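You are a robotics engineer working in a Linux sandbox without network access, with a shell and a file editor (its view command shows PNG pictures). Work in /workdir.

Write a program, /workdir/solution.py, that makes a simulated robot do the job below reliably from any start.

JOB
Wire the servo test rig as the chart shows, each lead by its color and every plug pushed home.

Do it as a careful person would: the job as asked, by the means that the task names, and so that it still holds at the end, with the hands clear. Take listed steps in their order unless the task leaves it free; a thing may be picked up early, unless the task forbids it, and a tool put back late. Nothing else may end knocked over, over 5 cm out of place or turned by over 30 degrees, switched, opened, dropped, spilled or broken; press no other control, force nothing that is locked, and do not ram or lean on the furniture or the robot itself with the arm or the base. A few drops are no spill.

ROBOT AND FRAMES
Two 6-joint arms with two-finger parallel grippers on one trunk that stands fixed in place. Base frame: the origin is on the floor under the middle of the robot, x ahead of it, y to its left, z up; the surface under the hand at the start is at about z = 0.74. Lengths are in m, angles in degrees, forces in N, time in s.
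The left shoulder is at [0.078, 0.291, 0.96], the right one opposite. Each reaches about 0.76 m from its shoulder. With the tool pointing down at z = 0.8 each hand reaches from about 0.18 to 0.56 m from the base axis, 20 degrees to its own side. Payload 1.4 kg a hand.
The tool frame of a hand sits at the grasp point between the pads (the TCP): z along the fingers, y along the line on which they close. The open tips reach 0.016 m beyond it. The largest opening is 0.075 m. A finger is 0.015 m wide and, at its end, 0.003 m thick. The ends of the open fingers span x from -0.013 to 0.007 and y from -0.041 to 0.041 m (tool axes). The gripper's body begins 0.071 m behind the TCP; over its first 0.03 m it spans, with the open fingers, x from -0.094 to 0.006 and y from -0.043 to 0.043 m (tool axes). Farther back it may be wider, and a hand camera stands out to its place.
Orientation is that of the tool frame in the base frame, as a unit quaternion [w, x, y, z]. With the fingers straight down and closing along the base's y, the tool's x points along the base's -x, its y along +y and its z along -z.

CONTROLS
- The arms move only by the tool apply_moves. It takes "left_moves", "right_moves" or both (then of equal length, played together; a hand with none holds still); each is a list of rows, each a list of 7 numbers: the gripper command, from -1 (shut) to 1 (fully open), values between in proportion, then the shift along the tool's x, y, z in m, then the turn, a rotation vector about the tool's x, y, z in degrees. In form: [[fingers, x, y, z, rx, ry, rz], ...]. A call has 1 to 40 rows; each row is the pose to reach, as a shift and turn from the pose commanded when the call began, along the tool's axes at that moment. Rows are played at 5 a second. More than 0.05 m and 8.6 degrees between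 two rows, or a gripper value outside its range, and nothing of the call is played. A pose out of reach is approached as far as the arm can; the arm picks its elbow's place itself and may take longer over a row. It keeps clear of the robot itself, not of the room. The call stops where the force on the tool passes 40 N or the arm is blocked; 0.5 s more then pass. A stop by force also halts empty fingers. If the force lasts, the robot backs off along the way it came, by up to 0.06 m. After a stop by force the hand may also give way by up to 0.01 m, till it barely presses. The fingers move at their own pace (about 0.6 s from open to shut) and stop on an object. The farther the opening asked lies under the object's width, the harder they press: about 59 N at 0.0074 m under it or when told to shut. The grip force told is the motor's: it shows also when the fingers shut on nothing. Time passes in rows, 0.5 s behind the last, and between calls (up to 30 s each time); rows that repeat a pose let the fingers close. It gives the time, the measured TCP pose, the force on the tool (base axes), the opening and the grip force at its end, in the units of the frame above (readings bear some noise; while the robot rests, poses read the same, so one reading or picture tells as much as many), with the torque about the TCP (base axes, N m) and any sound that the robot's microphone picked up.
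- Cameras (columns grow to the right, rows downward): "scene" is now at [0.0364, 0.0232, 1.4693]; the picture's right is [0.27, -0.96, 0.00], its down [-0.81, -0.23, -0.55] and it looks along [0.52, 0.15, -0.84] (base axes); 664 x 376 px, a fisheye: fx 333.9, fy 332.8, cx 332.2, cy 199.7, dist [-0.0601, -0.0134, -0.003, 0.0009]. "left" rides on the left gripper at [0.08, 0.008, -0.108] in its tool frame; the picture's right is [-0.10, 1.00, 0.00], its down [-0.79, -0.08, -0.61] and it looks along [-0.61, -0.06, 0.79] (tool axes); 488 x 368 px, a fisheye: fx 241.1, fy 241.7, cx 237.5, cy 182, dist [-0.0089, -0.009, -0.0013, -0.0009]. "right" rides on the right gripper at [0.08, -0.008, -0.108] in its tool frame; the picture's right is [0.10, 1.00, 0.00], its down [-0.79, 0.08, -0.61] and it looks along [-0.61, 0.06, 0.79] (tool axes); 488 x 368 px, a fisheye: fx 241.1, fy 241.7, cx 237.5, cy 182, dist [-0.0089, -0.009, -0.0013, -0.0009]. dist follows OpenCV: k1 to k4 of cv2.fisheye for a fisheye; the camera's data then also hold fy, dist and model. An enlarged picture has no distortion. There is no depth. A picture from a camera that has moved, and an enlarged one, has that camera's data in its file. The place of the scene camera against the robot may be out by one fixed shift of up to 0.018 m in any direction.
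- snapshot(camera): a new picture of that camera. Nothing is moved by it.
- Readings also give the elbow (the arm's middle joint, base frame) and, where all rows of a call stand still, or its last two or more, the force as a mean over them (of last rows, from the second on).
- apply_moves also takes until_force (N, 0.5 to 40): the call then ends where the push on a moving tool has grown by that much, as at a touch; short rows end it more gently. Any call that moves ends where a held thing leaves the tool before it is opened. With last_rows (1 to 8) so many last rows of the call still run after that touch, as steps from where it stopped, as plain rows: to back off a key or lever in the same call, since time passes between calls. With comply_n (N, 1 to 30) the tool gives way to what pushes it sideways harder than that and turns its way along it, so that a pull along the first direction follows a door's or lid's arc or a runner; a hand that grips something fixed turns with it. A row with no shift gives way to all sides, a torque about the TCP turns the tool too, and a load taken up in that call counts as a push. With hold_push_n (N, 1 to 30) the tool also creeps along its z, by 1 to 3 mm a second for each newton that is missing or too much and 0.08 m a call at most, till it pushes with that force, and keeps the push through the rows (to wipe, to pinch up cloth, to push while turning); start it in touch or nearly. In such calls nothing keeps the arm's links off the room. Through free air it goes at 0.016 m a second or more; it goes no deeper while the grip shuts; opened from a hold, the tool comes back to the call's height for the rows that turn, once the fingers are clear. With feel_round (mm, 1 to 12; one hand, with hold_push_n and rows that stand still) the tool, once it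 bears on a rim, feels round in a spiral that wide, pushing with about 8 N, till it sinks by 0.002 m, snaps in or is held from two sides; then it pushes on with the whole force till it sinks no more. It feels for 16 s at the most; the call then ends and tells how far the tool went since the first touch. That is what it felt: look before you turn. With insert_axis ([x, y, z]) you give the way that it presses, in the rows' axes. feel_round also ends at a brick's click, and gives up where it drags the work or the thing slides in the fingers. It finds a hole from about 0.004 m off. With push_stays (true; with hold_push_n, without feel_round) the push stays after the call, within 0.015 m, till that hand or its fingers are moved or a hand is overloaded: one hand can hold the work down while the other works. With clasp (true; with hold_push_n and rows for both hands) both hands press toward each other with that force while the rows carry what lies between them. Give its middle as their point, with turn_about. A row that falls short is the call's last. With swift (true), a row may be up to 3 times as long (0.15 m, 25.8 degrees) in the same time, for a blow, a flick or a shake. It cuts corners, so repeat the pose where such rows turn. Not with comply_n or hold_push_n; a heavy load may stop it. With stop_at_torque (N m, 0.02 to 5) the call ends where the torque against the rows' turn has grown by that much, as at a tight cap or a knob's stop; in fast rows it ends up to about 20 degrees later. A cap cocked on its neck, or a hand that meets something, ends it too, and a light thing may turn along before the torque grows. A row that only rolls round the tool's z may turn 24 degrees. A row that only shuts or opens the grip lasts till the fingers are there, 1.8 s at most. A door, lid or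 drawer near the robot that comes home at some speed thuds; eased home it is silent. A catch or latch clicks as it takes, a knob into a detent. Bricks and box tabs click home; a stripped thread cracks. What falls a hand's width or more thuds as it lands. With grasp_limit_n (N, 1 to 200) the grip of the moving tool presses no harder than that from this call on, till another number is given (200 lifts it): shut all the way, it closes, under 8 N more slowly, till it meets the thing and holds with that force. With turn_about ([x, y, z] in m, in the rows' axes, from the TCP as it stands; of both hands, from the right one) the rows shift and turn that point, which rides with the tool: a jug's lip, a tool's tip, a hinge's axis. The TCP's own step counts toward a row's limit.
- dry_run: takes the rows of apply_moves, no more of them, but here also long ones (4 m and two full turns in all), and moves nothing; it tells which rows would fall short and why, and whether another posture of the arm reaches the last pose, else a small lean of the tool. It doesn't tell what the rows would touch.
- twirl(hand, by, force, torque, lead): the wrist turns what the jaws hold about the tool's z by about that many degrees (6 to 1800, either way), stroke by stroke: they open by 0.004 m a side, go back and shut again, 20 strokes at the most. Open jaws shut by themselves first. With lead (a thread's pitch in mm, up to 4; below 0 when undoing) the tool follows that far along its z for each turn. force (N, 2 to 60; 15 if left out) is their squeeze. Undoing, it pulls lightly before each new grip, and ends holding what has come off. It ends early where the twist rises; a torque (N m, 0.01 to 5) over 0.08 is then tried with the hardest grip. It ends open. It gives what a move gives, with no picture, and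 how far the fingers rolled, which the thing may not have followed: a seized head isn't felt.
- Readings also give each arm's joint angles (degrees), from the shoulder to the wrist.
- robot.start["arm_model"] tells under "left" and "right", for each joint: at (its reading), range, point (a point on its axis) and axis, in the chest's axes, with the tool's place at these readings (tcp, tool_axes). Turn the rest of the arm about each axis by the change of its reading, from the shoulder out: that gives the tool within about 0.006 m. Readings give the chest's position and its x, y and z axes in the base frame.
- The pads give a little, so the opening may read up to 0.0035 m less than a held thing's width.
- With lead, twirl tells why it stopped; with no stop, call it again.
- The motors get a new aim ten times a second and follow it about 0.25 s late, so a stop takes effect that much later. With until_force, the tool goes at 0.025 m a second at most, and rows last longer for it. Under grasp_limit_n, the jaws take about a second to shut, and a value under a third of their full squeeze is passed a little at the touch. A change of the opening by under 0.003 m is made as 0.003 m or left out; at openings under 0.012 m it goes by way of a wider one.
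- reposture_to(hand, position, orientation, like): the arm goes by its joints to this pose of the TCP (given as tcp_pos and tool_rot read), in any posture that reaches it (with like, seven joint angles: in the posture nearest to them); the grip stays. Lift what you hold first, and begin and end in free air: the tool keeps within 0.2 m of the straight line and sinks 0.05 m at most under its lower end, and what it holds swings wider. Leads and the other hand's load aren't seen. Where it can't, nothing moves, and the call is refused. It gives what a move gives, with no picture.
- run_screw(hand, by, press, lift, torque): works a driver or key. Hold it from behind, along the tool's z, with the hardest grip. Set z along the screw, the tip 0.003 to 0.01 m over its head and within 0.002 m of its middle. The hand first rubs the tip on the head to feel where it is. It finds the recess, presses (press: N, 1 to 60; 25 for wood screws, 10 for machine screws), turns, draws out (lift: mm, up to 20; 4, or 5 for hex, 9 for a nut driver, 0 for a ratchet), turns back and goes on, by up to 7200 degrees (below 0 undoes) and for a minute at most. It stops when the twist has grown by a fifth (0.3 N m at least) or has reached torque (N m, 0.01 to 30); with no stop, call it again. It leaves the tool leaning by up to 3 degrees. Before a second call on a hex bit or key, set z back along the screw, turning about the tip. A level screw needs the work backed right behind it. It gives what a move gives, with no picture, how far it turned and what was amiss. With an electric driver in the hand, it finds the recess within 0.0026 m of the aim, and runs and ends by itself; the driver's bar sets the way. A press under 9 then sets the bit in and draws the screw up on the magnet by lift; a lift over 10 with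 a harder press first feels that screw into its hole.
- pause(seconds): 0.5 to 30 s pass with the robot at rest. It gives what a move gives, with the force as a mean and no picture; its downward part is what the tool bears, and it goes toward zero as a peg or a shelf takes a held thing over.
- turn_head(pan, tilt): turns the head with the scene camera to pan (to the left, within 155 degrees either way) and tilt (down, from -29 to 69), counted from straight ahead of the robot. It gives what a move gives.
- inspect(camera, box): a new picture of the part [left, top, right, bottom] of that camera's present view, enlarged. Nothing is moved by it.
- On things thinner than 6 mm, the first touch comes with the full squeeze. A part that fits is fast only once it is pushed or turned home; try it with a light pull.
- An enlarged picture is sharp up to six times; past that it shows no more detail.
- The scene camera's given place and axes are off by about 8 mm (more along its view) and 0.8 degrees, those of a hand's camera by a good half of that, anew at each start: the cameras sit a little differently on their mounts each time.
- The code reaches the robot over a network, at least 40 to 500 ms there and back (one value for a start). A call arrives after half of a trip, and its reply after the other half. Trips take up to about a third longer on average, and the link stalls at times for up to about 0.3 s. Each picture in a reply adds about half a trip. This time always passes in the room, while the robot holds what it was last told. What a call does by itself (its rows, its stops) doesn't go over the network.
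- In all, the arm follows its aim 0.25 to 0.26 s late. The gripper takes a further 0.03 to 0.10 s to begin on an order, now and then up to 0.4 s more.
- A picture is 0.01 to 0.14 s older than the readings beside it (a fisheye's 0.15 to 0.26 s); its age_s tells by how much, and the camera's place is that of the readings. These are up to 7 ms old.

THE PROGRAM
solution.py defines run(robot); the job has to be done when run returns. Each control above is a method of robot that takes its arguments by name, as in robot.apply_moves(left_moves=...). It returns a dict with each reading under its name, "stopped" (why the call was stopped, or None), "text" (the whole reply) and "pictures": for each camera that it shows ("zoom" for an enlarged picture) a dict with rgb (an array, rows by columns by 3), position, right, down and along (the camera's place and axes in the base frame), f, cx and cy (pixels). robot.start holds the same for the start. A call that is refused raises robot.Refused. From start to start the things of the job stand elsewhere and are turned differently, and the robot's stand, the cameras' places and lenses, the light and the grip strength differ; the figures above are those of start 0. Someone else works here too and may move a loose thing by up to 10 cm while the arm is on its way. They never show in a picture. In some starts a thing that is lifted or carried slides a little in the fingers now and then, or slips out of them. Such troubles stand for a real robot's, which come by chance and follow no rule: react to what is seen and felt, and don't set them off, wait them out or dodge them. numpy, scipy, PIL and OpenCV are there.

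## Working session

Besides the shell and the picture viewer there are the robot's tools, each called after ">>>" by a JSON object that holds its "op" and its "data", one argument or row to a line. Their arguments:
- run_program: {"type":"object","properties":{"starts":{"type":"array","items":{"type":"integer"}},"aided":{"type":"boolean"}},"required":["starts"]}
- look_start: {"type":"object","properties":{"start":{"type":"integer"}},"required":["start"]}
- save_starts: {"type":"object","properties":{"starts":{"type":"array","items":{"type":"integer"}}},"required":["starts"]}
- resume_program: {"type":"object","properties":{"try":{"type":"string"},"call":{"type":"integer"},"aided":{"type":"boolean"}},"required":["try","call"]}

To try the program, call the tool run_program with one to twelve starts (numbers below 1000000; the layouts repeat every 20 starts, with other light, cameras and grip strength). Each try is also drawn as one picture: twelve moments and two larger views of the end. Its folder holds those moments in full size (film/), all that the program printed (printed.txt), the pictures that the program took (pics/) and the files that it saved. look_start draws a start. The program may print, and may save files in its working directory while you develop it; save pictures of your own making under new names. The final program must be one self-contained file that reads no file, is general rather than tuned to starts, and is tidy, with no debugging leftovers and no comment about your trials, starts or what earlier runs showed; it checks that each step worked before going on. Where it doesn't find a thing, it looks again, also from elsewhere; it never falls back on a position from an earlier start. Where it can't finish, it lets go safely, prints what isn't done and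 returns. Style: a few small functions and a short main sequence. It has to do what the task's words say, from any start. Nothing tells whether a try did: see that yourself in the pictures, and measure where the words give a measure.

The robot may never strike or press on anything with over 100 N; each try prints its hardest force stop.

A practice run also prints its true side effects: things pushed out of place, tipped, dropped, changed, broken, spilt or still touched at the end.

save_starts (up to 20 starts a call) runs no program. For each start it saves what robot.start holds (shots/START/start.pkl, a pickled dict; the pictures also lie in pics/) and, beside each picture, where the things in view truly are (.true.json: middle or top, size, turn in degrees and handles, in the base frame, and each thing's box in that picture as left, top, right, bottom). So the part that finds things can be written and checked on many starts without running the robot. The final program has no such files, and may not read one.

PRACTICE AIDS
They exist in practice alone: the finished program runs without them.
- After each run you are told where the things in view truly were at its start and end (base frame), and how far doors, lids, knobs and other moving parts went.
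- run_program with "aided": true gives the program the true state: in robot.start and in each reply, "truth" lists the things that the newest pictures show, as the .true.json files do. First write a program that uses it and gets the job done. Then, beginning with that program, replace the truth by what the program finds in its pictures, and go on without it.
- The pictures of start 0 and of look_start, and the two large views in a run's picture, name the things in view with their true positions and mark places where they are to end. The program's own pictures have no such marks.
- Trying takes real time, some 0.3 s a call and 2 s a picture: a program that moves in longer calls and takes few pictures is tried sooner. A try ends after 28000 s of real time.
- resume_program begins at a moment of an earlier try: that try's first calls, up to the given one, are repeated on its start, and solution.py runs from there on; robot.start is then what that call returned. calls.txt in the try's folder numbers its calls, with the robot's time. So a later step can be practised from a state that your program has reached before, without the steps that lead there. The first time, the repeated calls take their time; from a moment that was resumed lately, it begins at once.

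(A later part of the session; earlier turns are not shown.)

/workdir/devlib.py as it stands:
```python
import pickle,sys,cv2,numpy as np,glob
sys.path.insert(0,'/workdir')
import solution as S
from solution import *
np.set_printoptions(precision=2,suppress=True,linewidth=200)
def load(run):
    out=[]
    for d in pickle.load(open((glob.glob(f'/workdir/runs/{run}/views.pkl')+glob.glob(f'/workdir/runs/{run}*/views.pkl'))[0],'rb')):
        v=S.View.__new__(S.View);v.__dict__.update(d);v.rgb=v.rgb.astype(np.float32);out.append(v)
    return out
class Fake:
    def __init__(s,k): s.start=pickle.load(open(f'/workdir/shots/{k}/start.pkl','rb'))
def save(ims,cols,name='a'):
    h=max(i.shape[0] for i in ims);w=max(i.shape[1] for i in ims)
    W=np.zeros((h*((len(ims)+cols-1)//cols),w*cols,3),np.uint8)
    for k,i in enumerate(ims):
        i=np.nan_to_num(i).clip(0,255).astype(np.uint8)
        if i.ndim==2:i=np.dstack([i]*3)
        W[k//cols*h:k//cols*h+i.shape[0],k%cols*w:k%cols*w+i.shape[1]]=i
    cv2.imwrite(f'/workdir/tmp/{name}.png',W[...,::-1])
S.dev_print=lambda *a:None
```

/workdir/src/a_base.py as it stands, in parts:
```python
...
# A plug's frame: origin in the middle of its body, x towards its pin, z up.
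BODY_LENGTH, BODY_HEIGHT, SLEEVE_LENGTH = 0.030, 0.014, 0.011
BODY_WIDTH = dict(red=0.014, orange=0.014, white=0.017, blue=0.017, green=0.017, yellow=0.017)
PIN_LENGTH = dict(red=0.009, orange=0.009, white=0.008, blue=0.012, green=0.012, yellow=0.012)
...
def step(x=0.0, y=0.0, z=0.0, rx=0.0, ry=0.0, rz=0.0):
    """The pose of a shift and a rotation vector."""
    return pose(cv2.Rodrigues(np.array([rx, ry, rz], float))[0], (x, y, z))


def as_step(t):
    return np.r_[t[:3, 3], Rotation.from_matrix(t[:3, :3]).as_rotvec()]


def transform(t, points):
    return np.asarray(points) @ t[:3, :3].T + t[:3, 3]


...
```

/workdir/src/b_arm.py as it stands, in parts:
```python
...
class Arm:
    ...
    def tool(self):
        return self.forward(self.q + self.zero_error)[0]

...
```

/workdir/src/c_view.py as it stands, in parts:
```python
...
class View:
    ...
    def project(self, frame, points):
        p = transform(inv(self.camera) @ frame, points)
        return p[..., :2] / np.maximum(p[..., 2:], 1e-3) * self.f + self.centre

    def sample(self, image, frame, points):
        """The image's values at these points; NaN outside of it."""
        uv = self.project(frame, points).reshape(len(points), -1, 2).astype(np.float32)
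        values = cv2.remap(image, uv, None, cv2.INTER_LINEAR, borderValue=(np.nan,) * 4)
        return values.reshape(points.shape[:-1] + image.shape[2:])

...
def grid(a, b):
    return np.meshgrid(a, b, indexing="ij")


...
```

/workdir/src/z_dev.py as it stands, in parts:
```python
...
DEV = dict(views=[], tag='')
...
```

View /workdir/tmp/a.png

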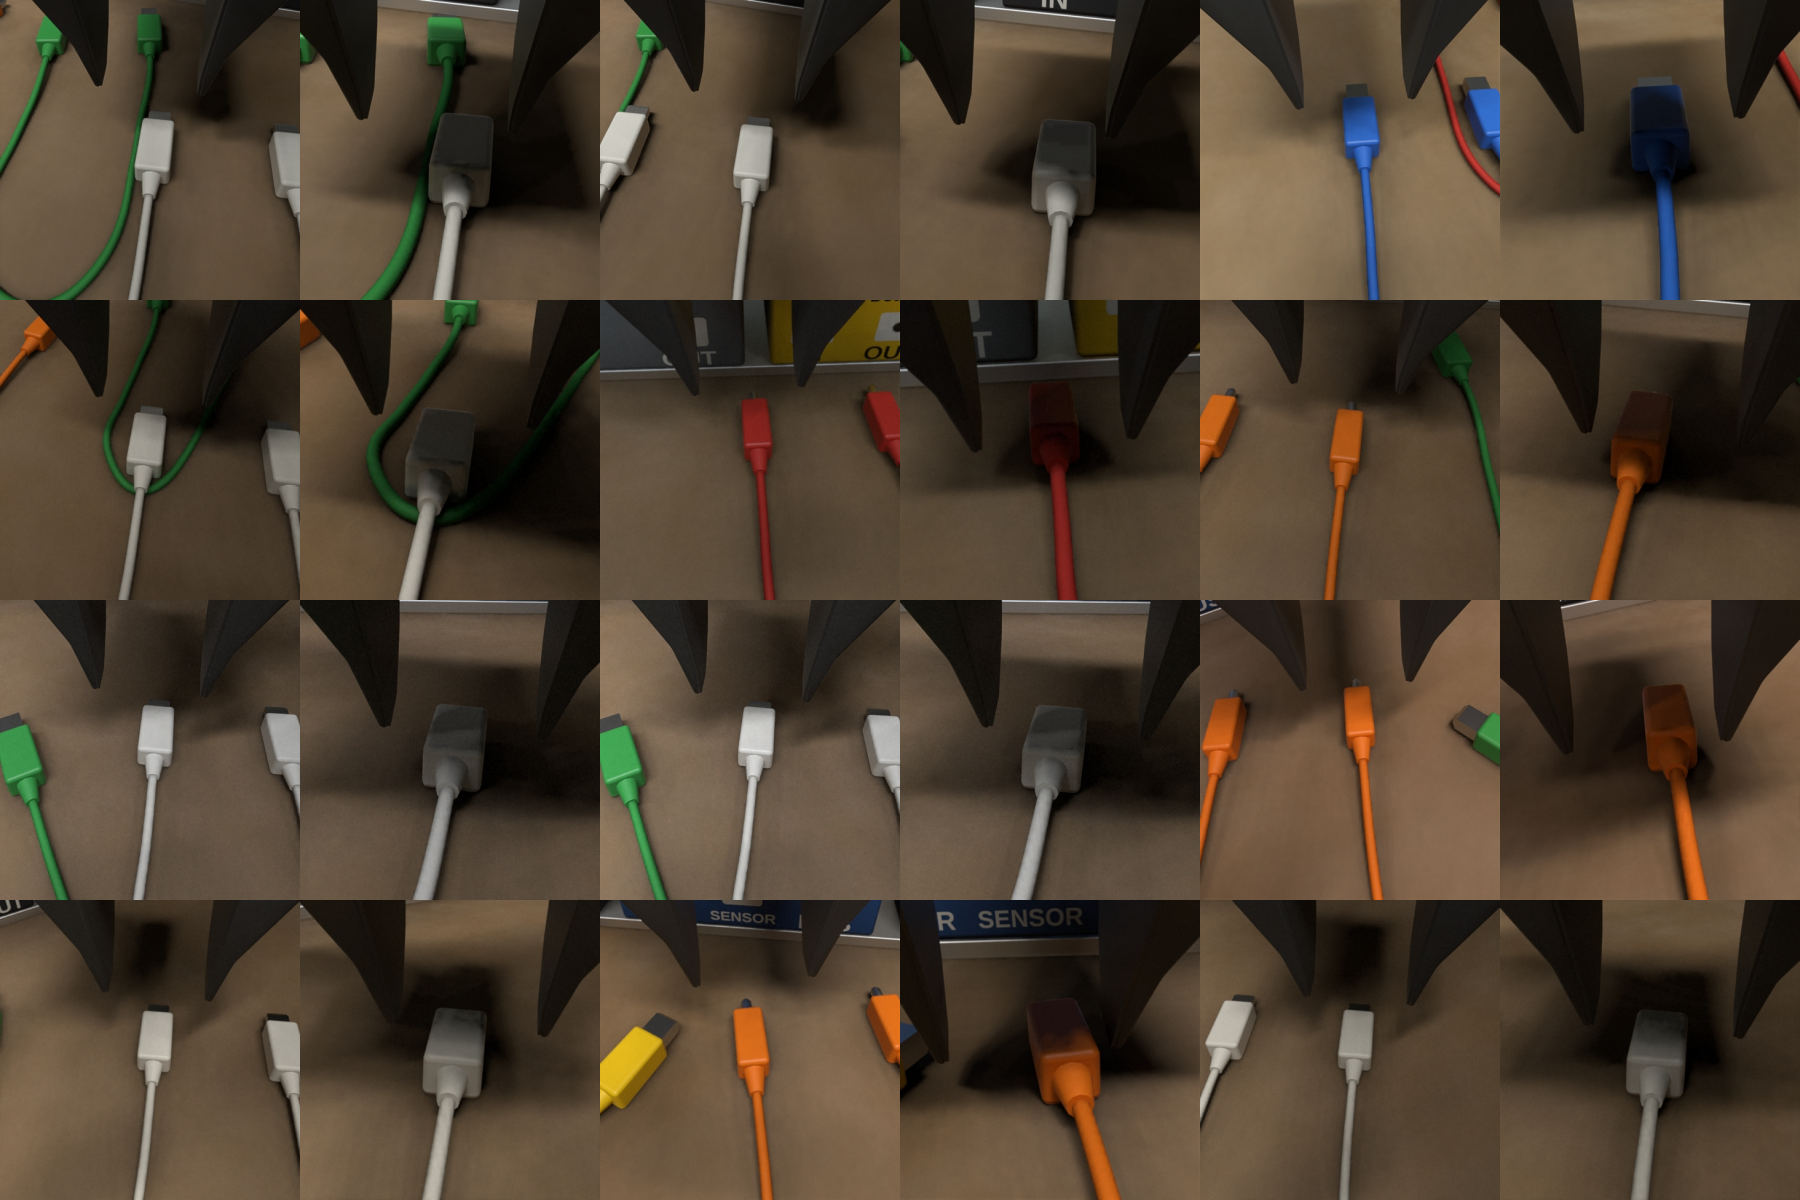

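View /workdir/tmp/b.png

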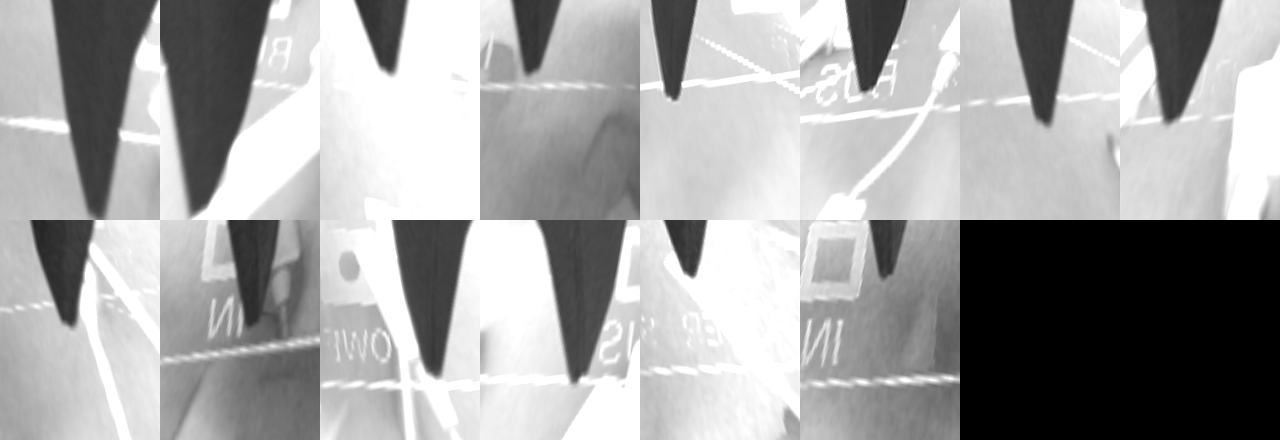

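```bash
cd /workdir
cat > src/e_plug.py <<'E'


# ---------------------------------------------------------------- finding plugs

HUES = {name: np.array(hue) / norm(hue) for name, hue in dict(
    red=(0.84, 0.36, 0.41), orange=(0.81, 0.54, 0.25), white=(0.46, 0.55, 0.70), blue=(0.19, 0.40, 0.89),
    green=(0.30, 0.79, 0.53), yellow=(0.64, 0.67, 0.34), table=(1, 1, 1)).items()}


def likeness(rgb, table, colour):
    """From 0 to 1, how much each pixel has a lead's colour; colours are taken against the table's."""
    relative = (rgb + 1) / table
    level = norm(relative, axis=-1)
    off = {name: norm(relative / level[..., None] - hue, axis=-1) for name, hue in HUES.items()}
    margin = np.min([off[name] for name in off if name != colour], axis=0) - off[colour]
    dimmest = 1.1 if colour == "white" else 0.2
    return np.float32(np.clip(0.5 + margin / 0.12, 0, 1) * np.clip(2 * level / dimmest - 1.5, 0, 1))


def plug_lines(colour):
    """A plug as rounded lines: the body's edges, then the sleeve. Gives points, directions, radii."""
    half = np.array([BODY_LENGTH, BODY_WIDTH[colour], BODY_HEIGHT]) / 2 - ROUNDING
    lines = []
    for axis in range(3):
        count = 6 if axis == 0 else 4
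        for signs in ((1, 1), (1, -1), (-1, 1), (-1, -1)):
            for share in np.linspace(-1, 1, 2 * count + 1)[1::2]:
                lines.append((np.insert(np.float64(signs), axis, share) * half, np.eye(3)[axis], ROUNDING))
    for share in (0.3, 0.55, 0.8):
        point = np.array([-BODY_LENGTH / 2 - share * SLEEVE_LENGTH, 0, 0])
        radius = np.interp(share, (0, 1), SLEEVE_RADII)
        lines += [(point, np.eye(3)[0] * way, radius) for way in (1, -1)]
    return [np.array(column) for column in zip(*lines)]


def plug_outline(view, plug, colour):
    """The lines that bound the plug in this view, with their outward normals, in the plug's frame."""
    point, along, radius = plug_lines(colour)
    eye = transform(inv(plug), view.camera[:3, 3])
    out = np.cross(along, point - eye)
    out /= norm(out, axis=1, keepdims=True)
    body = radius == ROUNDING
    out[body & ((out * point).sum(1) < 0)] *= -1
    bounds = (out @ point[body].T).max(1) < (out * point).sum(1) + 1e-6
    uv = view.project(plug, point + out * (radius[:, None] + 0.0005))
    cable = view.project(plug, [(-BODY_LENGTH / 2 - s, 0, 0) for s in np.linspace(0, 0.025, 11)])
    sleeve = norm(uv[:, None] - cable, axis=2).min(1) < 0.005 * view.f / norm(eye)
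    hull = cv2.convexHull(view.project(plug, point[body]).astype(np.float32))
    apart = np.array([-cv2.pointPolygonTest(hull, tuple(p), True) for p in uv]) > 0.003 * view.f / norm(eye)
    keep = np.where(body, bounds & ~sleeve, apart)
    return point[keep], along[keep], radius[keep], out[keep]


def match_plug(view, like, colour, guesses, shifts):
    """The best of these poses, each under all shifts, and how well its outline parts plug from ground."""
    best = (guesses[0], -1)
    for guess in guesses:
        point, _, radius, out = plug_outline(view, guess, colour)
        rim, probe = point + out * radius[:, None], 0.002 * out
        pairs = transform(guess, np.r_[rim - probe, rim + probe]) + shifts[:, None]
        inside, outside = np.split(np.nan_to_num(view.sample(like, np.eye(4), pairs)), 2, axis=1)
        score = np.average(inside - outside, axis=1, weights=np.where(radius == ROUNDING, 1, 2))
        if score.max() > best[1]:
            best = (step(*shifts[score.argmax()]) @ guess, score.max())
    return best


def fit_plug(view, like, colour, plug, prior, doubt, reaches=(0.002, 0.001, 0.0007)):
    """The plug's pose that fits the edges round this one, and the share of its outline that shows.
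    doubt: how far it may lie from the prior pose, along and about the prior's axes."""
    spread, root = np.r_[doubt, 0.0001], np.sqrt(view.rgb + 4)
    eye = view.camera[:3, 3]

    def misses(x):
        back = inv(prior @ step(*x[:6]))
        normal = np.cross(along, transform(back, found) - transform(back, eye))
        normal *= np.sign((normal * out).sum(1, keepdims=True)) / norm(normal, axis=1, keepdims=True)
        return ((transform(back, eye) - point) * normal).sum(1) - radius - x[6]

    x = np.r_[as_step(inv(prior) @ plug), 0]
    for reach in reaches:
        point, along, radius, out = plug_outline(view, plug, colour)
        across = np.arange(-reach - 0.001, reach + 0.00101, 0.0001)
        points = point[:, None] + out[:, None] * (radius[:, None] + across)[..., None]
        strip = points[:, :, None] + along[:, None, None] * np.linspace(-0.001, 0.001, 5)[:, None]
        shade, own = (np.nan_to_num(view.sample(image, plug, strip)).mean(2) for image in (root, like))
        edge = norm(gaussian_filter1d(shade, 2.5, axis=1, order=1), axis=2)[:, 10:-10]
        edge *= np.maximum(own[:, 3:-17] - own[:, 17:-3] + 0.2, 0)
        peak = edge.argmax(1)
        seen = (edge.max(1) > 0.05) & (peak > 0) & (peak < edge.shape[1] - 1)
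        found = transform(plug, points[np.arange(len(peak)), peak + 10][seen])
        point, along, radius, out = point[seen], along[seen], radius[seen], out[seen]
        x = least_squares(lambda v: np.r_[softened(misses(v) * 4 / reach), v / spread], x,
                          x_scale=spread, max_nfev=20).x
        plug = prior @ step(*x[:6])
    view.dev = dict(found=found, miss=misses(x), x=x, radius=radius, point=point, out=out)  # DEV
    return plug, (abs(misses(x)) < reach / 2).sum() / len(seen)


def softened(misses):
    """Large misses count little."""
    return np.sign(misses) * np.sqrt(np.log1p(misses ** 2))
E
sed -i 's/^BODY_LENGTH, BODY_HEIGHT, SLEEVE_LENGTH = 0.030, 0.014, 0.011/&\nROUNDING, SLEEVE_RADII = 0.0015, (0.005, 0.0035)/' src/a_base.py
cat src/a_base.py src/b_arm.py src/c_view.py src/d_cal.py src/e_plug.py src/z_dev.py src/x_setup.py src/x_data.py > solution.py
cat >> devlib.py <<'E'
def overlay(v,plug,colour,size=300,half=None):
    im=np.ascontiguousarray((255*(v.rgb/255)**0.7).astype(np.uint8))
    c=v.project(plug,[(-0.004,0,0)])[0]; h=half or 0.032*v.f/norm(plug[:3,3]-v.camera[:3,3])
    s=size/(2*h); M=np.array([[s,0,size/2-s*c[0]],[0,s,size/2-s*c[1]]])
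    im=cv2.warpAffine(im,M,(size,size))
    p,a,r,o=plug_outline(v,plug,colour)
    for uv in v.project(plug,p+o*r[:,None]): cv2.circle(im,tuple(int(t) for t in (M@[*uv,1])*16),20,(255,0,255),-1,cv2.LINE_AA,4)
    if hasattr(v,'dev') and len(v.dev['found']):
        for uv in v.project(np.eye(4),v.dev['found']): cv2.circle(im,tuple(int(t) for t in (M@[*uv,1])*16),12,(0,255,255),-1,cv2.LINE_AA,4)
    return im[::-1,::-1] if hasattr(v,'side') else im
def table_colour(V,side):
    v=[v for v in V if getattr(v,'side',None)==side][0]
    return np.median(v.rgb[:150].reshape(-1,3),axis=0)
def truth_plug(v,colour):
    ts=[t for t in v.truth if t['name']==colour+' plug']
    t=min(ts,key=lambda t:norm(v.tool[:2,3]-t['centre'][:2]))
    return step(*t['centre'],rz=np.radians(t['yaw']+90))@step(x=(SLEEVE_LENGTH-PIN_LENGTH[colour])/2)
def shifts2(r,s):
    x,y=grid(np.arange(-r,r+1e-9,s),np.arange(-r,r+1e-9,s)); return np.c_[x.ravel(),y.ravel(),0*x.ravel()]
E
cat > tmp/t3.py <<'E'
import sys,time; sys.path.insert(0,'/workdir')
from devlib import *
ims=[]
for k in (1,2,6,10):
    V=load('013_start%d'%k)
    for v in V:
        if v.tag.startswith(('over',)):
            c=v.tag.split()[1]; T=truth_plug(v,c); tab=table_colour(V,v.side)
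            t0=time.time()
            like=likeness(cv2.GaussianBlur(v.rgb,(0,0),1),tab,c)
            p,sc=match_plug(v,cv2.GaussianBlur(like,(0,0),3),c,[T@step(rz=a) for a in np.radians(np.arange(-20,21,5))],shifts2(0.03,0.001))
            p2,sh=fit_plug(v,like,c,p,p,(0.005,0.005,0.005,0.03,0.03,0.1))
            d=v.dev; body=d['radius']==ROUNDING
            print(k,c,tab,'%.2f %.2f'%(sc,sh),as_step(inv(T)@p2)*[1000,1000,1000,57.3,57.3,57.3],'bias %.2f'%(d['x'][6]*1000),'rms %.2f sleeve'%(d['miss'][body].std()*1000),d['miss'][~body]*1000,'%.1fs'%(time.time()-t0))
            ims.append(overlay(v,p2,c))
save(ims,6)
E
python3 tmp/t3.py
```

```text
1 white [130. 105.  77.] 0.89 0.67 [-9.61 -3.7  -0.    0.   -0.   -0.  ] bias 0.00 rms 0.22 sleeve [-0.1 -0.5 -0.2] 0.8s
1 white [130. 105.  77.] 0.90 0.30 [-13.57  -3.14   0.     0.     0.     0.  ] bias -0.00 rms 0.38 sleeve [-0.6 -0.4 -0.6 -0.6] 0.6s
1 blue [129. 107.  75.] 0.95 0.77 [ 3.59 -4.6  -0.   -0.   -0.   -0.  ] bias -0.00 rms 0.18 sleeve [-0.3 -0.3] 0.4s
2 white [103.  82.  57.] 0.87 0.20 [-4.94  0.78  0.    0.    0.    0.  ] bias -0.00 rms 0.46 sleeve [-0.4  0.1 -0.4 -0.1] 0.5s
2 red [93. 78. 58.] 0.94 0.61 [ 1.89 -3.07  0.    0.   -0.   -0.  ] bias -0.00 rms 0.29 sleeve [0.2 0.2] 0.5s
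2 orange [103.  82.  57.] 0.95 0.57 [-5.99 -0.31  0.    0.    0.   -0.  ] bias 0.00 rms 0.33 sleeve [-0.4 -0.5 -0.4] 0.5s
6 white [120.  99.  71.] 0.81 0.57 [ 0.07 -4.12  0.    0.    0.    0.  ] bias -0.00 rms 0.24 sleeve [-0.4 -0.6] 0.5s
6 white [120.  99.  71.] 0.77 0.37 [ 0.07 -4.12  0.    0.    0.    0.  ] bias -0.00 rms 0.36 sleeve [-0.2 -0.4] 0.5s
6 orange [127.  96.  66.] 0.94 0.89 [ 6.35 -3.42  0.    0.    0.    0.  ] bias 0.00 rms 0.07 sleeve [-0.3 -0.3 -0.4 -0.4] 0.5s
10 white [112.  90.  63.] 0.93 0.63 [-4.66 -3.78  0.    0.    0.    0.  ] bias 0.00 rms 0.27 sleeve [-0.6 -0.5 -0.6] 0.4s
10 orange [117.  93.  64.] 0.96 0.71 [-7.28 -0.25  0.    0.    0.    0.  ] bias 0.00 rms 0.26 sleeve [-0.6 -0.6 -0.6] 0.4s
10 white [112.  90.  63.] 0.93 0.53 [-3.26 -3.92  0.    0.    0.    0.  ] bias 0.00 rms 0.34 sleeve [-0.4 -0.4 -0.6 -0.5] 0.4s
```

View /workdir/tmp/a.png

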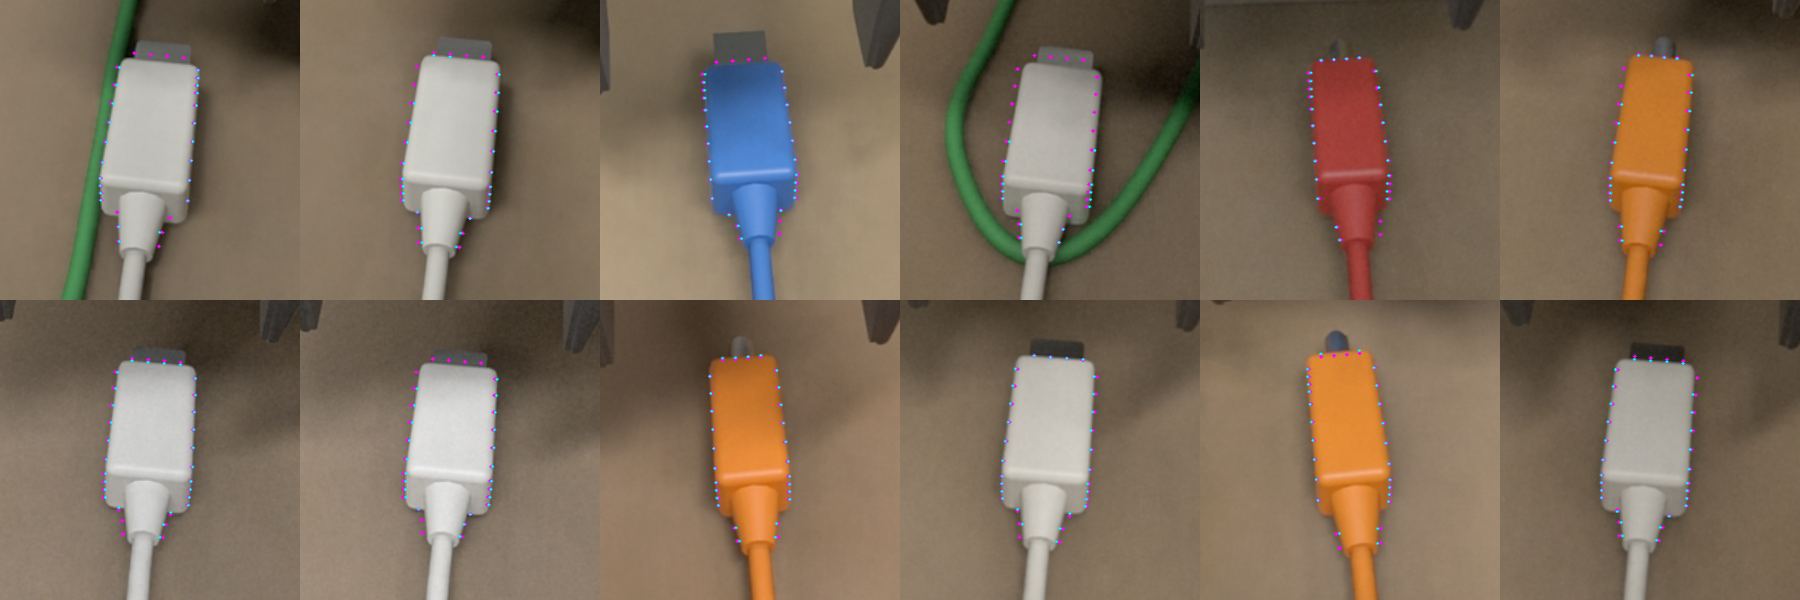

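```bash
cd /workdir && ls -la . src tmp runs | head -120 && cat src/a_base.py src/b_arm.py
```

```text
.:
total 96
drwxr-xr-x  8 agent agent  4096 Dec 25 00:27 .
drwxr-xr-x 22 root  root   4096 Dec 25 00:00 ..
-rw-r--r--  1 agent agent  2230 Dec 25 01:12 devlib.py
-rw-r--r--  1 agent agent  1560 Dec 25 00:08 head.py
-rw-r--r--  1 agent agent  1456 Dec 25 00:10 kin.py
-rw-r--r--  1 agent agent   683 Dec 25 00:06 mont.py
drwxr-xr-x  2 agent agent  4096 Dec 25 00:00 pics
-rw-r--r--  1 agent agent  5389 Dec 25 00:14 rigfit.py
drwxr-xr-x 23 agent agent  4096 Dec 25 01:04 runs
drwxr-xr-x 22 agent agent  4096 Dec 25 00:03 shots
-rw-r--r--  1 agent agent 29649 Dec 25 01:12 solution.py
drwxr-xr-x  2 agent agent  4096 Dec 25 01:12 src
drwxr-xr-x  3 agent agent  4096 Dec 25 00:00 start0
drwxr-xr-x  2 agent agent  4096 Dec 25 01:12 tmp

runs:
total 92
drwxr-xr-x 23 agent agent 4096 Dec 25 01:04 .
drwxr-xr-x  8 agent agent 4096 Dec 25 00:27 ..
drwxr-xr-x  3 agent agent 4096 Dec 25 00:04 002_start1
drwxr-xr-x  4 agent agent 4096 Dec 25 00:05 003_start0
drwxr-xr-x  4 agent agent 4096 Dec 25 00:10 004_start0
drwxr-xr-x  4 agent agent 4096 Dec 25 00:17 005_start0
drwxr-xr-x  4 agent agent 4096 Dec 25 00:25 006_start0
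drwxr-xr-x  4 agent agent 4096 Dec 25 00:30 007_start0
drwxr-xr-x  4 agent agent 4096 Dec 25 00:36 008_start0
drwxr-xr-x  4 agent agent 4096 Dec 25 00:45 009_start0
drwxr-xr-x  4 agent agent 4096 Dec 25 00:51 010_start0
drwxr-xr-x  4 agent agent 4096 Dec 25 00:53 011_start0
drwxr-xr-x  4 agent agent 4096 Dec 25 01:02 012_start0
drwxr-xr-x  4 agent agent 4096 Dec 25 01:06 013_start1
drwxr-xr-x  4 agent agent 4096 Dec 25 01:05 013_start10
drwxr-xr-x  4 agent agent 4096 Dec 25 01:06 013_start2
drwxr-xr-x  4 agent agent 4096 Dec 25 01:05 013_start3
drwxr-xr-x  4 agent agent 4096 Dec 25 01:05 013_start4
drwxr-xr-x  4 agent agent 4096 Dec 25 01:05 013_start5
drwxr-xr-x  4 agent agent 4096 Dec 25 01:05 013_start6
drwxr-xr-x  4 agent agent 4096 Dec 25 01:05 013_start7
drwxr-xr-x  4 agent agent 4096 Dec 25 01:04 013_start8
drwxr-xr-x  4 agent agent 4096 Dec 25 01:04 013_start9

src:
total 84
drwxr-xr-x 2 agent agent 4096 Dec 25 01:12 .
drwxr-xr-x 8 agent agent 4096 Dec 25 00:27 ..
-rw-r--r-- 1 agent agent 2475 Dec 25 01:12 a_base.py
-rw-r--r-- 1 agent agent 7230 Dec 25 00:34 b_arm.py
-rw-r--r-- 1 agent agent 6490 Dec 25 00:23 c_view.py
-rw-r--r-- 1 agent agent 2508 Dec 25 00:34 d_cal.py
-rw-r--r-- 1 agent agent 5554 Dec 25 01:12 e_plug.py
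-rw-r--r-- 1 agent agent 2504 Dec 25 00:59 x_carry.py
-rw-r--r-- 1 agent agent 1519 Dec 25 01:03 x_data.py
-rw-r--r-- 1 agent agent 5973 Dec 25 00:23 x_exp.py
-rw-r--r-- 1 agent agent 1106 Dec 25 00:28 x_fric.py
-rw-r--r-- 1 agent agent 3666 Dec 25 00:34 x_push.py
-rw-r--r-- 1 agent agent 1708 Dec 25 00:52 x_res.py
-rw-r--r-- 1 agent agent 6005 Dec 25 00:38 x_scan.py
-rw-r--r-- 1 agent agent 2965 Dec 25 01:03 x_setup.py
-rw-r--r-- 1 agent agent  908 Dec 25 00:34 z_dev.py

tmp:
total 36548
drwxr-xr-x 2 agent agent     4096 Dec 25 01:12 .
drwxr-xr-x 8 agent agent     4096 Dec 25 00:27 ..
-rw-r--r-- 1 agent agent  1135777 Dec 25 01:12 a.png
-rw-r--r-- 1 agent agent   418704 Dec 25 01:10 b.png
-rw-r--r-- 1 agent agent 14299520 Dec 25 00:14 ba.pkl
-rw-r--r-- 1 agent agent     2000 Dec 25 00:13 ba.py
-rw-r--r-- 1 agent agent     1763 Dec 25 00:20 col.py
-rw-r--r-- 1 agent agent     1402 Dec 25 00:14 fing.py
-rw-r--r-- 1 agent agent     1131 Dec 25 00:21 fing2.py
-rw-r--r-- 1 agent agent 14493719 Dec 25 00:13 fits.pkl
-rw-r--r-- 1 agent agent     1615 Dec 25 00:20 idk.py
-rw-r--r-- 1 agent agent  1748778 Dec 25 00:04 m0.png
-rw-r--r-- 1 agent agent  1729999 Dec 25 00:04 m1.png
-rw-r--r-- 1 agent agent  1822723 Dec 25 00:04 m2.png
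-rw-r--r-- 1 agent agent  1706883 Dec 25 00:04 m3.png
-rw-r--r-- 1 agent agent     1113 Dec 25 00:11 rect.py
-rw-r--r-- 1 agent agent      449 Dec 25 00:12 rect2.py
-rw-r--r-- 1 agent agent     1645 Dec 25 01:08 t1.py
-rw-r--r-- 1 agent agent      761 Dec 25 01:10 t2.py
-rw-r--r-- 1 agent agent      886 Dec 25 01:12 t3.py
"""Wire the servo test rig: six leads, each into its two sockets as the chart shows."""
import cv2
import numpy as np
from numpy.linalg import inv, norm
from scipy.ndimage import gaussian_filter1d
from scipy.optimize import least_squares, minimize
from scipy.spatial.transform import Rotation

# The rig's frame: origin in the middle of the row of sockets, x into the devices, y left, z up.
TABLE_Z = 0.74
SOCKET_Z = 0.776
SOCKET_Y = 0.3425 - np.cumsum([0, 71, 48, 81, 85, 50, 50, 71, 48, 62, 48, 71]) / 1000
BARREL, FLAT, BLOCK = (0.0035, 0.0035), (0.00695, 0.00315), (0.00685, 0.0048)
HOLES = [BARREL] * 3 + [FLAT, BARREL, FLAT] + [BLOCK] * 6      # half width, half height
PLATE = (0.012, 0.010)
POWER_OUT, STOP_IN, STOP_OUT, FORCE_DATA, MOTOR_POWER, MOTOR_SENSOR, MOTOR_BUS, \
    SHOULDER_IN, SHOULDER_OUT, ELBOW_IN, ELBOW_OUT, WRIST_IN = range(12)
CHART = {"red": (POWER_OUT, STOP_IN), "orange": (STOP_OUT, MOTOR_POWER),
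         "white": (FORCE_DATA, MOTOR_SENSOR), "blue": (MOTOR_BUS, SHOULDER_IN),
         "green": (SHOULDER_OUT, ELBOW_IN), "yellow": (ELBOW_OUT, WRIST_IN)}

# A plug's frame: origin in the middle of its body, x towards its pin, z up.
BODY_LENGTH, BODY_HEIGHT, SLEEVE_LENGTH = 0.030, 0.014, 0.011
ROUNDING, SLEEVE_RADII = 0.0015, (0.005, 0.0035)
BODY_WIDTH = dict(red=0.014, orange=0.014, white=0.017, blue=0.017, green=0.017, yellow=0.017)
PIN_LENGTH = dict(red=0.009, orange=0.009, white=0.008, blue=0.012, green=0.012, yellow=0.012)

LEAN = 25                                   # the fingers slant, so the tool leans to clear the devices
FINGERTIP = np.array([0.007, 0.0015, 0.016])  # a finger's rear corner, y counted from its pad
FULL_OPENING = 0.075


class Setback(Exception):
    """A step did not work; the plug is tried anew."""


# ---------------------------------------------------------------- poses

def pose(rot, pos):
    out = np.eye(4)
    out[:3, :3], out[:3, 3] = rot, pos
    return out


def step(x=0.0, y=0.0, z=0.0, rx=0.0, ry=0.0, rz=0.0):
    """The pose of a shift and a rotation vector."""
    return pose(cv2.Rodrigues(np.array([rx, ry, rz], float))[0], (x, y, z))


def as_step(t):
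    return np.r_[t[:3, 3], Rotation.from_matrix(t[:3, :3]).as_rotvec()]


def transform(t, points):
    return np.asarray(points) @ t[:3, :3].T + t[:3, 3]


def heading(t):
    return np.arctan2(t[1, 0], t[0, 0])


def leaning(degrees):
    """The tool pointing down, leant forward."""
    return step(ry=np.pi - np.radians(degrees))


# ---------------------------------------------------------------- arms

class Arm:
    """One arm. Poses are true ones: the readings are corrected by the joints' learnt zero errors."""
    JOINTS = [0, 1, 3, 4, 5, 6]
    FRICTION = np.radians([0.25, 1.1, 1.1, 0.8, 0.7, 0.7])    # how far each joint trails its aim
    STIFFNESS = np.array([80, 80, 80, 10, 10, 10])            # N m / rad

    def __init__(self, robot, side):
        self.robot, self.side = robot, side
        self.sign = 1 if side == "left" else -1
        model, chest = robot.start["arm_model"][side], np.array(robot.start["chest position"])
        self.q0 = np.radians(model["at"])[self.JOINTS]
        self.limits = np.radians(model["range"])[self.JOINTS]
        self.pivots = np.array(model["point"])[self.JOINTS] + chest
        self.axes = np.array([a / norm(a) for a in np.array(model["axis"])[self.JOINTS]])
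        self.tool0 = pose(Rotation.from_matrix(np.transpose(model["tool_axes"])).as_matrix(),
                          model["tcp"] + chest)
        self.zero_error = np.zeros(6)
        self.opening = FULL_OPENING
        self.read(robot.start)
        self.aim, self.q_aim = self.forward(self.q)[0], self.q
        self.lens = robot.start["pictures"][side]
        self.mount = inv(self.aim) @ camera_pose(self.lens)

    def forward(self, q):
        """The tool's pose and Jacobian at these joint angles."""
        t, pivots, axes = np.eye(4), [], []
        for pivot, axis, angle in zip(self.pivots, self.axes, q - self.q0):
            pivots.append(transform(t, pivot))
            axes.append(t[:3, :3] @ axis)
            rot = cv2.Rodrigues(axis * angle)[0]
            t = t @ pose(rot, pivot - rot @ pivot)
        t = t @ self.tool0
        return t, np.c_[np.cross(axes, t[:3, 3] - pivots), axes].T

    def inverse(self, goal, q):
        """The joint angles near q that give this pose, or None."""
        for _ in range(60):
            t, jac = self.forward(q)
            error = np.r_[goal[:3, 3] - t[:3, 3], as_step(goal @ inv(t))[3:]]
            if norm(error) < 2e-5:
                return q
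            change = np.linalg.solve(jac.T @ jac + 1e-5 * np.eye(6), jac.T @ error)
            q = q + change * min(1, 0.3 / abs(change).max())
        return None

    def read(self, reply):
        w, *xyz = reply[self.side + "_tool_rot"]
        measured = pose(Rotation.from_quat([*xyz, w]).as_matrix(), reply[self.side + "_tcp_pos"])
        coarse = np.radians(reply[self.side + "_joint angles"])[self.JOINTS]
        fine = self.inverse(measured, coarse)
        self.q = coarse if fine is None else fine
        self.width = reply[self.side + "_grip_width"]
        self.force = np.array(reply.get(self.side + "_mean force", reply[self.side + "_force"]))
        self.reply = reply

    @property
    def tool(self):
        return self.forward(self.q + self.zero_error)[0]

    def joints_for(self, goal, q=None):
        """The motor angles for a true pose, or None if it is out of reach."""
        q = self.inverse(goal, (self.q if q is None else q) + self.zero_error)
        if q is None:
            return None
        q = q - self.zero_error
        margin = np.radians([4, 4, 12, 4, 4, 4])
        return q if np.all((q > self.limits[:, 0] + margin) & (q < self.limits[:, 1] - margin)) else None

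    def play(self, path, **options):
        """Send motor angles as rows."""
        fingers, short = 2 * self.opening / FULL_OPENING - 1, []
        for before, q in zip([self.q_aim, *path], path):
            change = as_step(inv(self.forward(before)[0]) @ self.forward(q)[0])
            count = int(max(norm(change[:3]) / 0.045, norm(change[3:]) / np.radians(8))) + 1
            short += list(np.linspace(before, q, count + 1)[1:])
        for first in range(0, len(short), 40):
            part = short[first:first + 40]
            aims = [self.forward(q)[0] for q in part]
            steps = [as_step(inv(self.aim) @ aim) for aim in aims]
            rows = [[fingers, *s[:3].tolist(), *np.degrees(s[3:]).tolist()] for s in steps]
            self.read(self.robot.apply_moves(**{self.side + "_moves": rows}, **options))
            self.aim, self.q_aim = aims[-1], part[-1]
            dev_move(self)  # DEV
            if self.reply["stopped"]:
                self.aim, self.q_aim = self.forward(self.q)[0], self.q
                raise Setback(self.reply["stopped"])

    def route(self, goals, stride):
        """Motor angles along straight lines through these poses."""
        path, q, last = [], self.q_aim, self.forward(self.q_aim + self.zero_error)[0]
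        for goal in goals:
            shift, turn = goal[:3, 3] - last[:3, 3], as_step(inv(last) @ goal)[3:]
            count = int(max(norm(shift) / stride, norm(turn) / np.radians(6.5))) + 1
            for share in np.arange(1, count + 1) / count:
                q = self.joints_for(step(*shift * share) @ last @ step(0, 0, 0, *turn * share), q)
                if q is None:
                    raise Setback("out of reach")
                path.append(q)
            last = goal
        return path

    def move(self, *goals, stride=0.03):
        """Go through these poses, and lead each joint by its friction at the end."""
        path = self.route(goals, stride)
        travel = path[-1] - (path[-2] if len(path) > 1 else self.q)
        end = path[-1] + 0.6 * self.FRICTION * np.tanh(travel / np.radians(0.3))
        self.play(path + [end])

    def settle(self, goal, tolerance=0.0005):
        """Creep to a pose nearby, against the joints' friction."""
        want = self.joints_for(goal)
        if want is None:
            raise Setback("out of reach")
        for _ in range(7):
            miss = as_step(inv(goal) @ self.tool)
            dev_print('   settle', miss[:3] * 1000, np.degrees(miss[3:]), np.degrees(want - self.q).round(2), np.degrees(self.q_aim - self.q).round(2))  # DEV
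            if norm(miss[:3]) < tolerance and norm(miss[3:]) < 20 * tolerance:
                return
            error, lead = want - self.q, self.q_aim - self.q
            pulling = lead * np.sign(error) > 0.7 * self.FRICTION
            lead = np.where(pulling, lead, 0.7 * self.FRICTION * np.sign(error))
            lead = np.where(abs(error) < np.radians(0.02), 0.5 * (self.q_aim - self.q), lead)
            self.play([(self.q_aim + want + lead) / 2, want + lead])

    def grip(self, opening):
        self.opening = opening
        self.play([self.q_aim] * 2)

    def look(self, centre, half_angle):
        """An enlarged picture round a point of the tool's frame."""
        x, y, z = transform(inv(self.mount), centre)
        ray = np.array([x, y]) * np.arctan2(np.hypot(x, y), z) / np.hypot(x, y)
        middle = ray * self.lens["f"] + (self.lens["cx"], self.lens["cy"])
        half = np.radians(half_angle) * self.lens["f"]
        box = np.clip([*middle - half, *middle + half], 0, self.lens["rgb"].shape[1::-1] * 2)
        picture = self.robot.inspect(camera=self.side, box=[int(v) for v in box])["pictures"]["zoom"]
        view = View(picture, self.tool @ self.mount)
        view.q, view.tool, view.width = self.q, self.tool, self.width
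        dev_view(self, view)  # DEV
        return view
```

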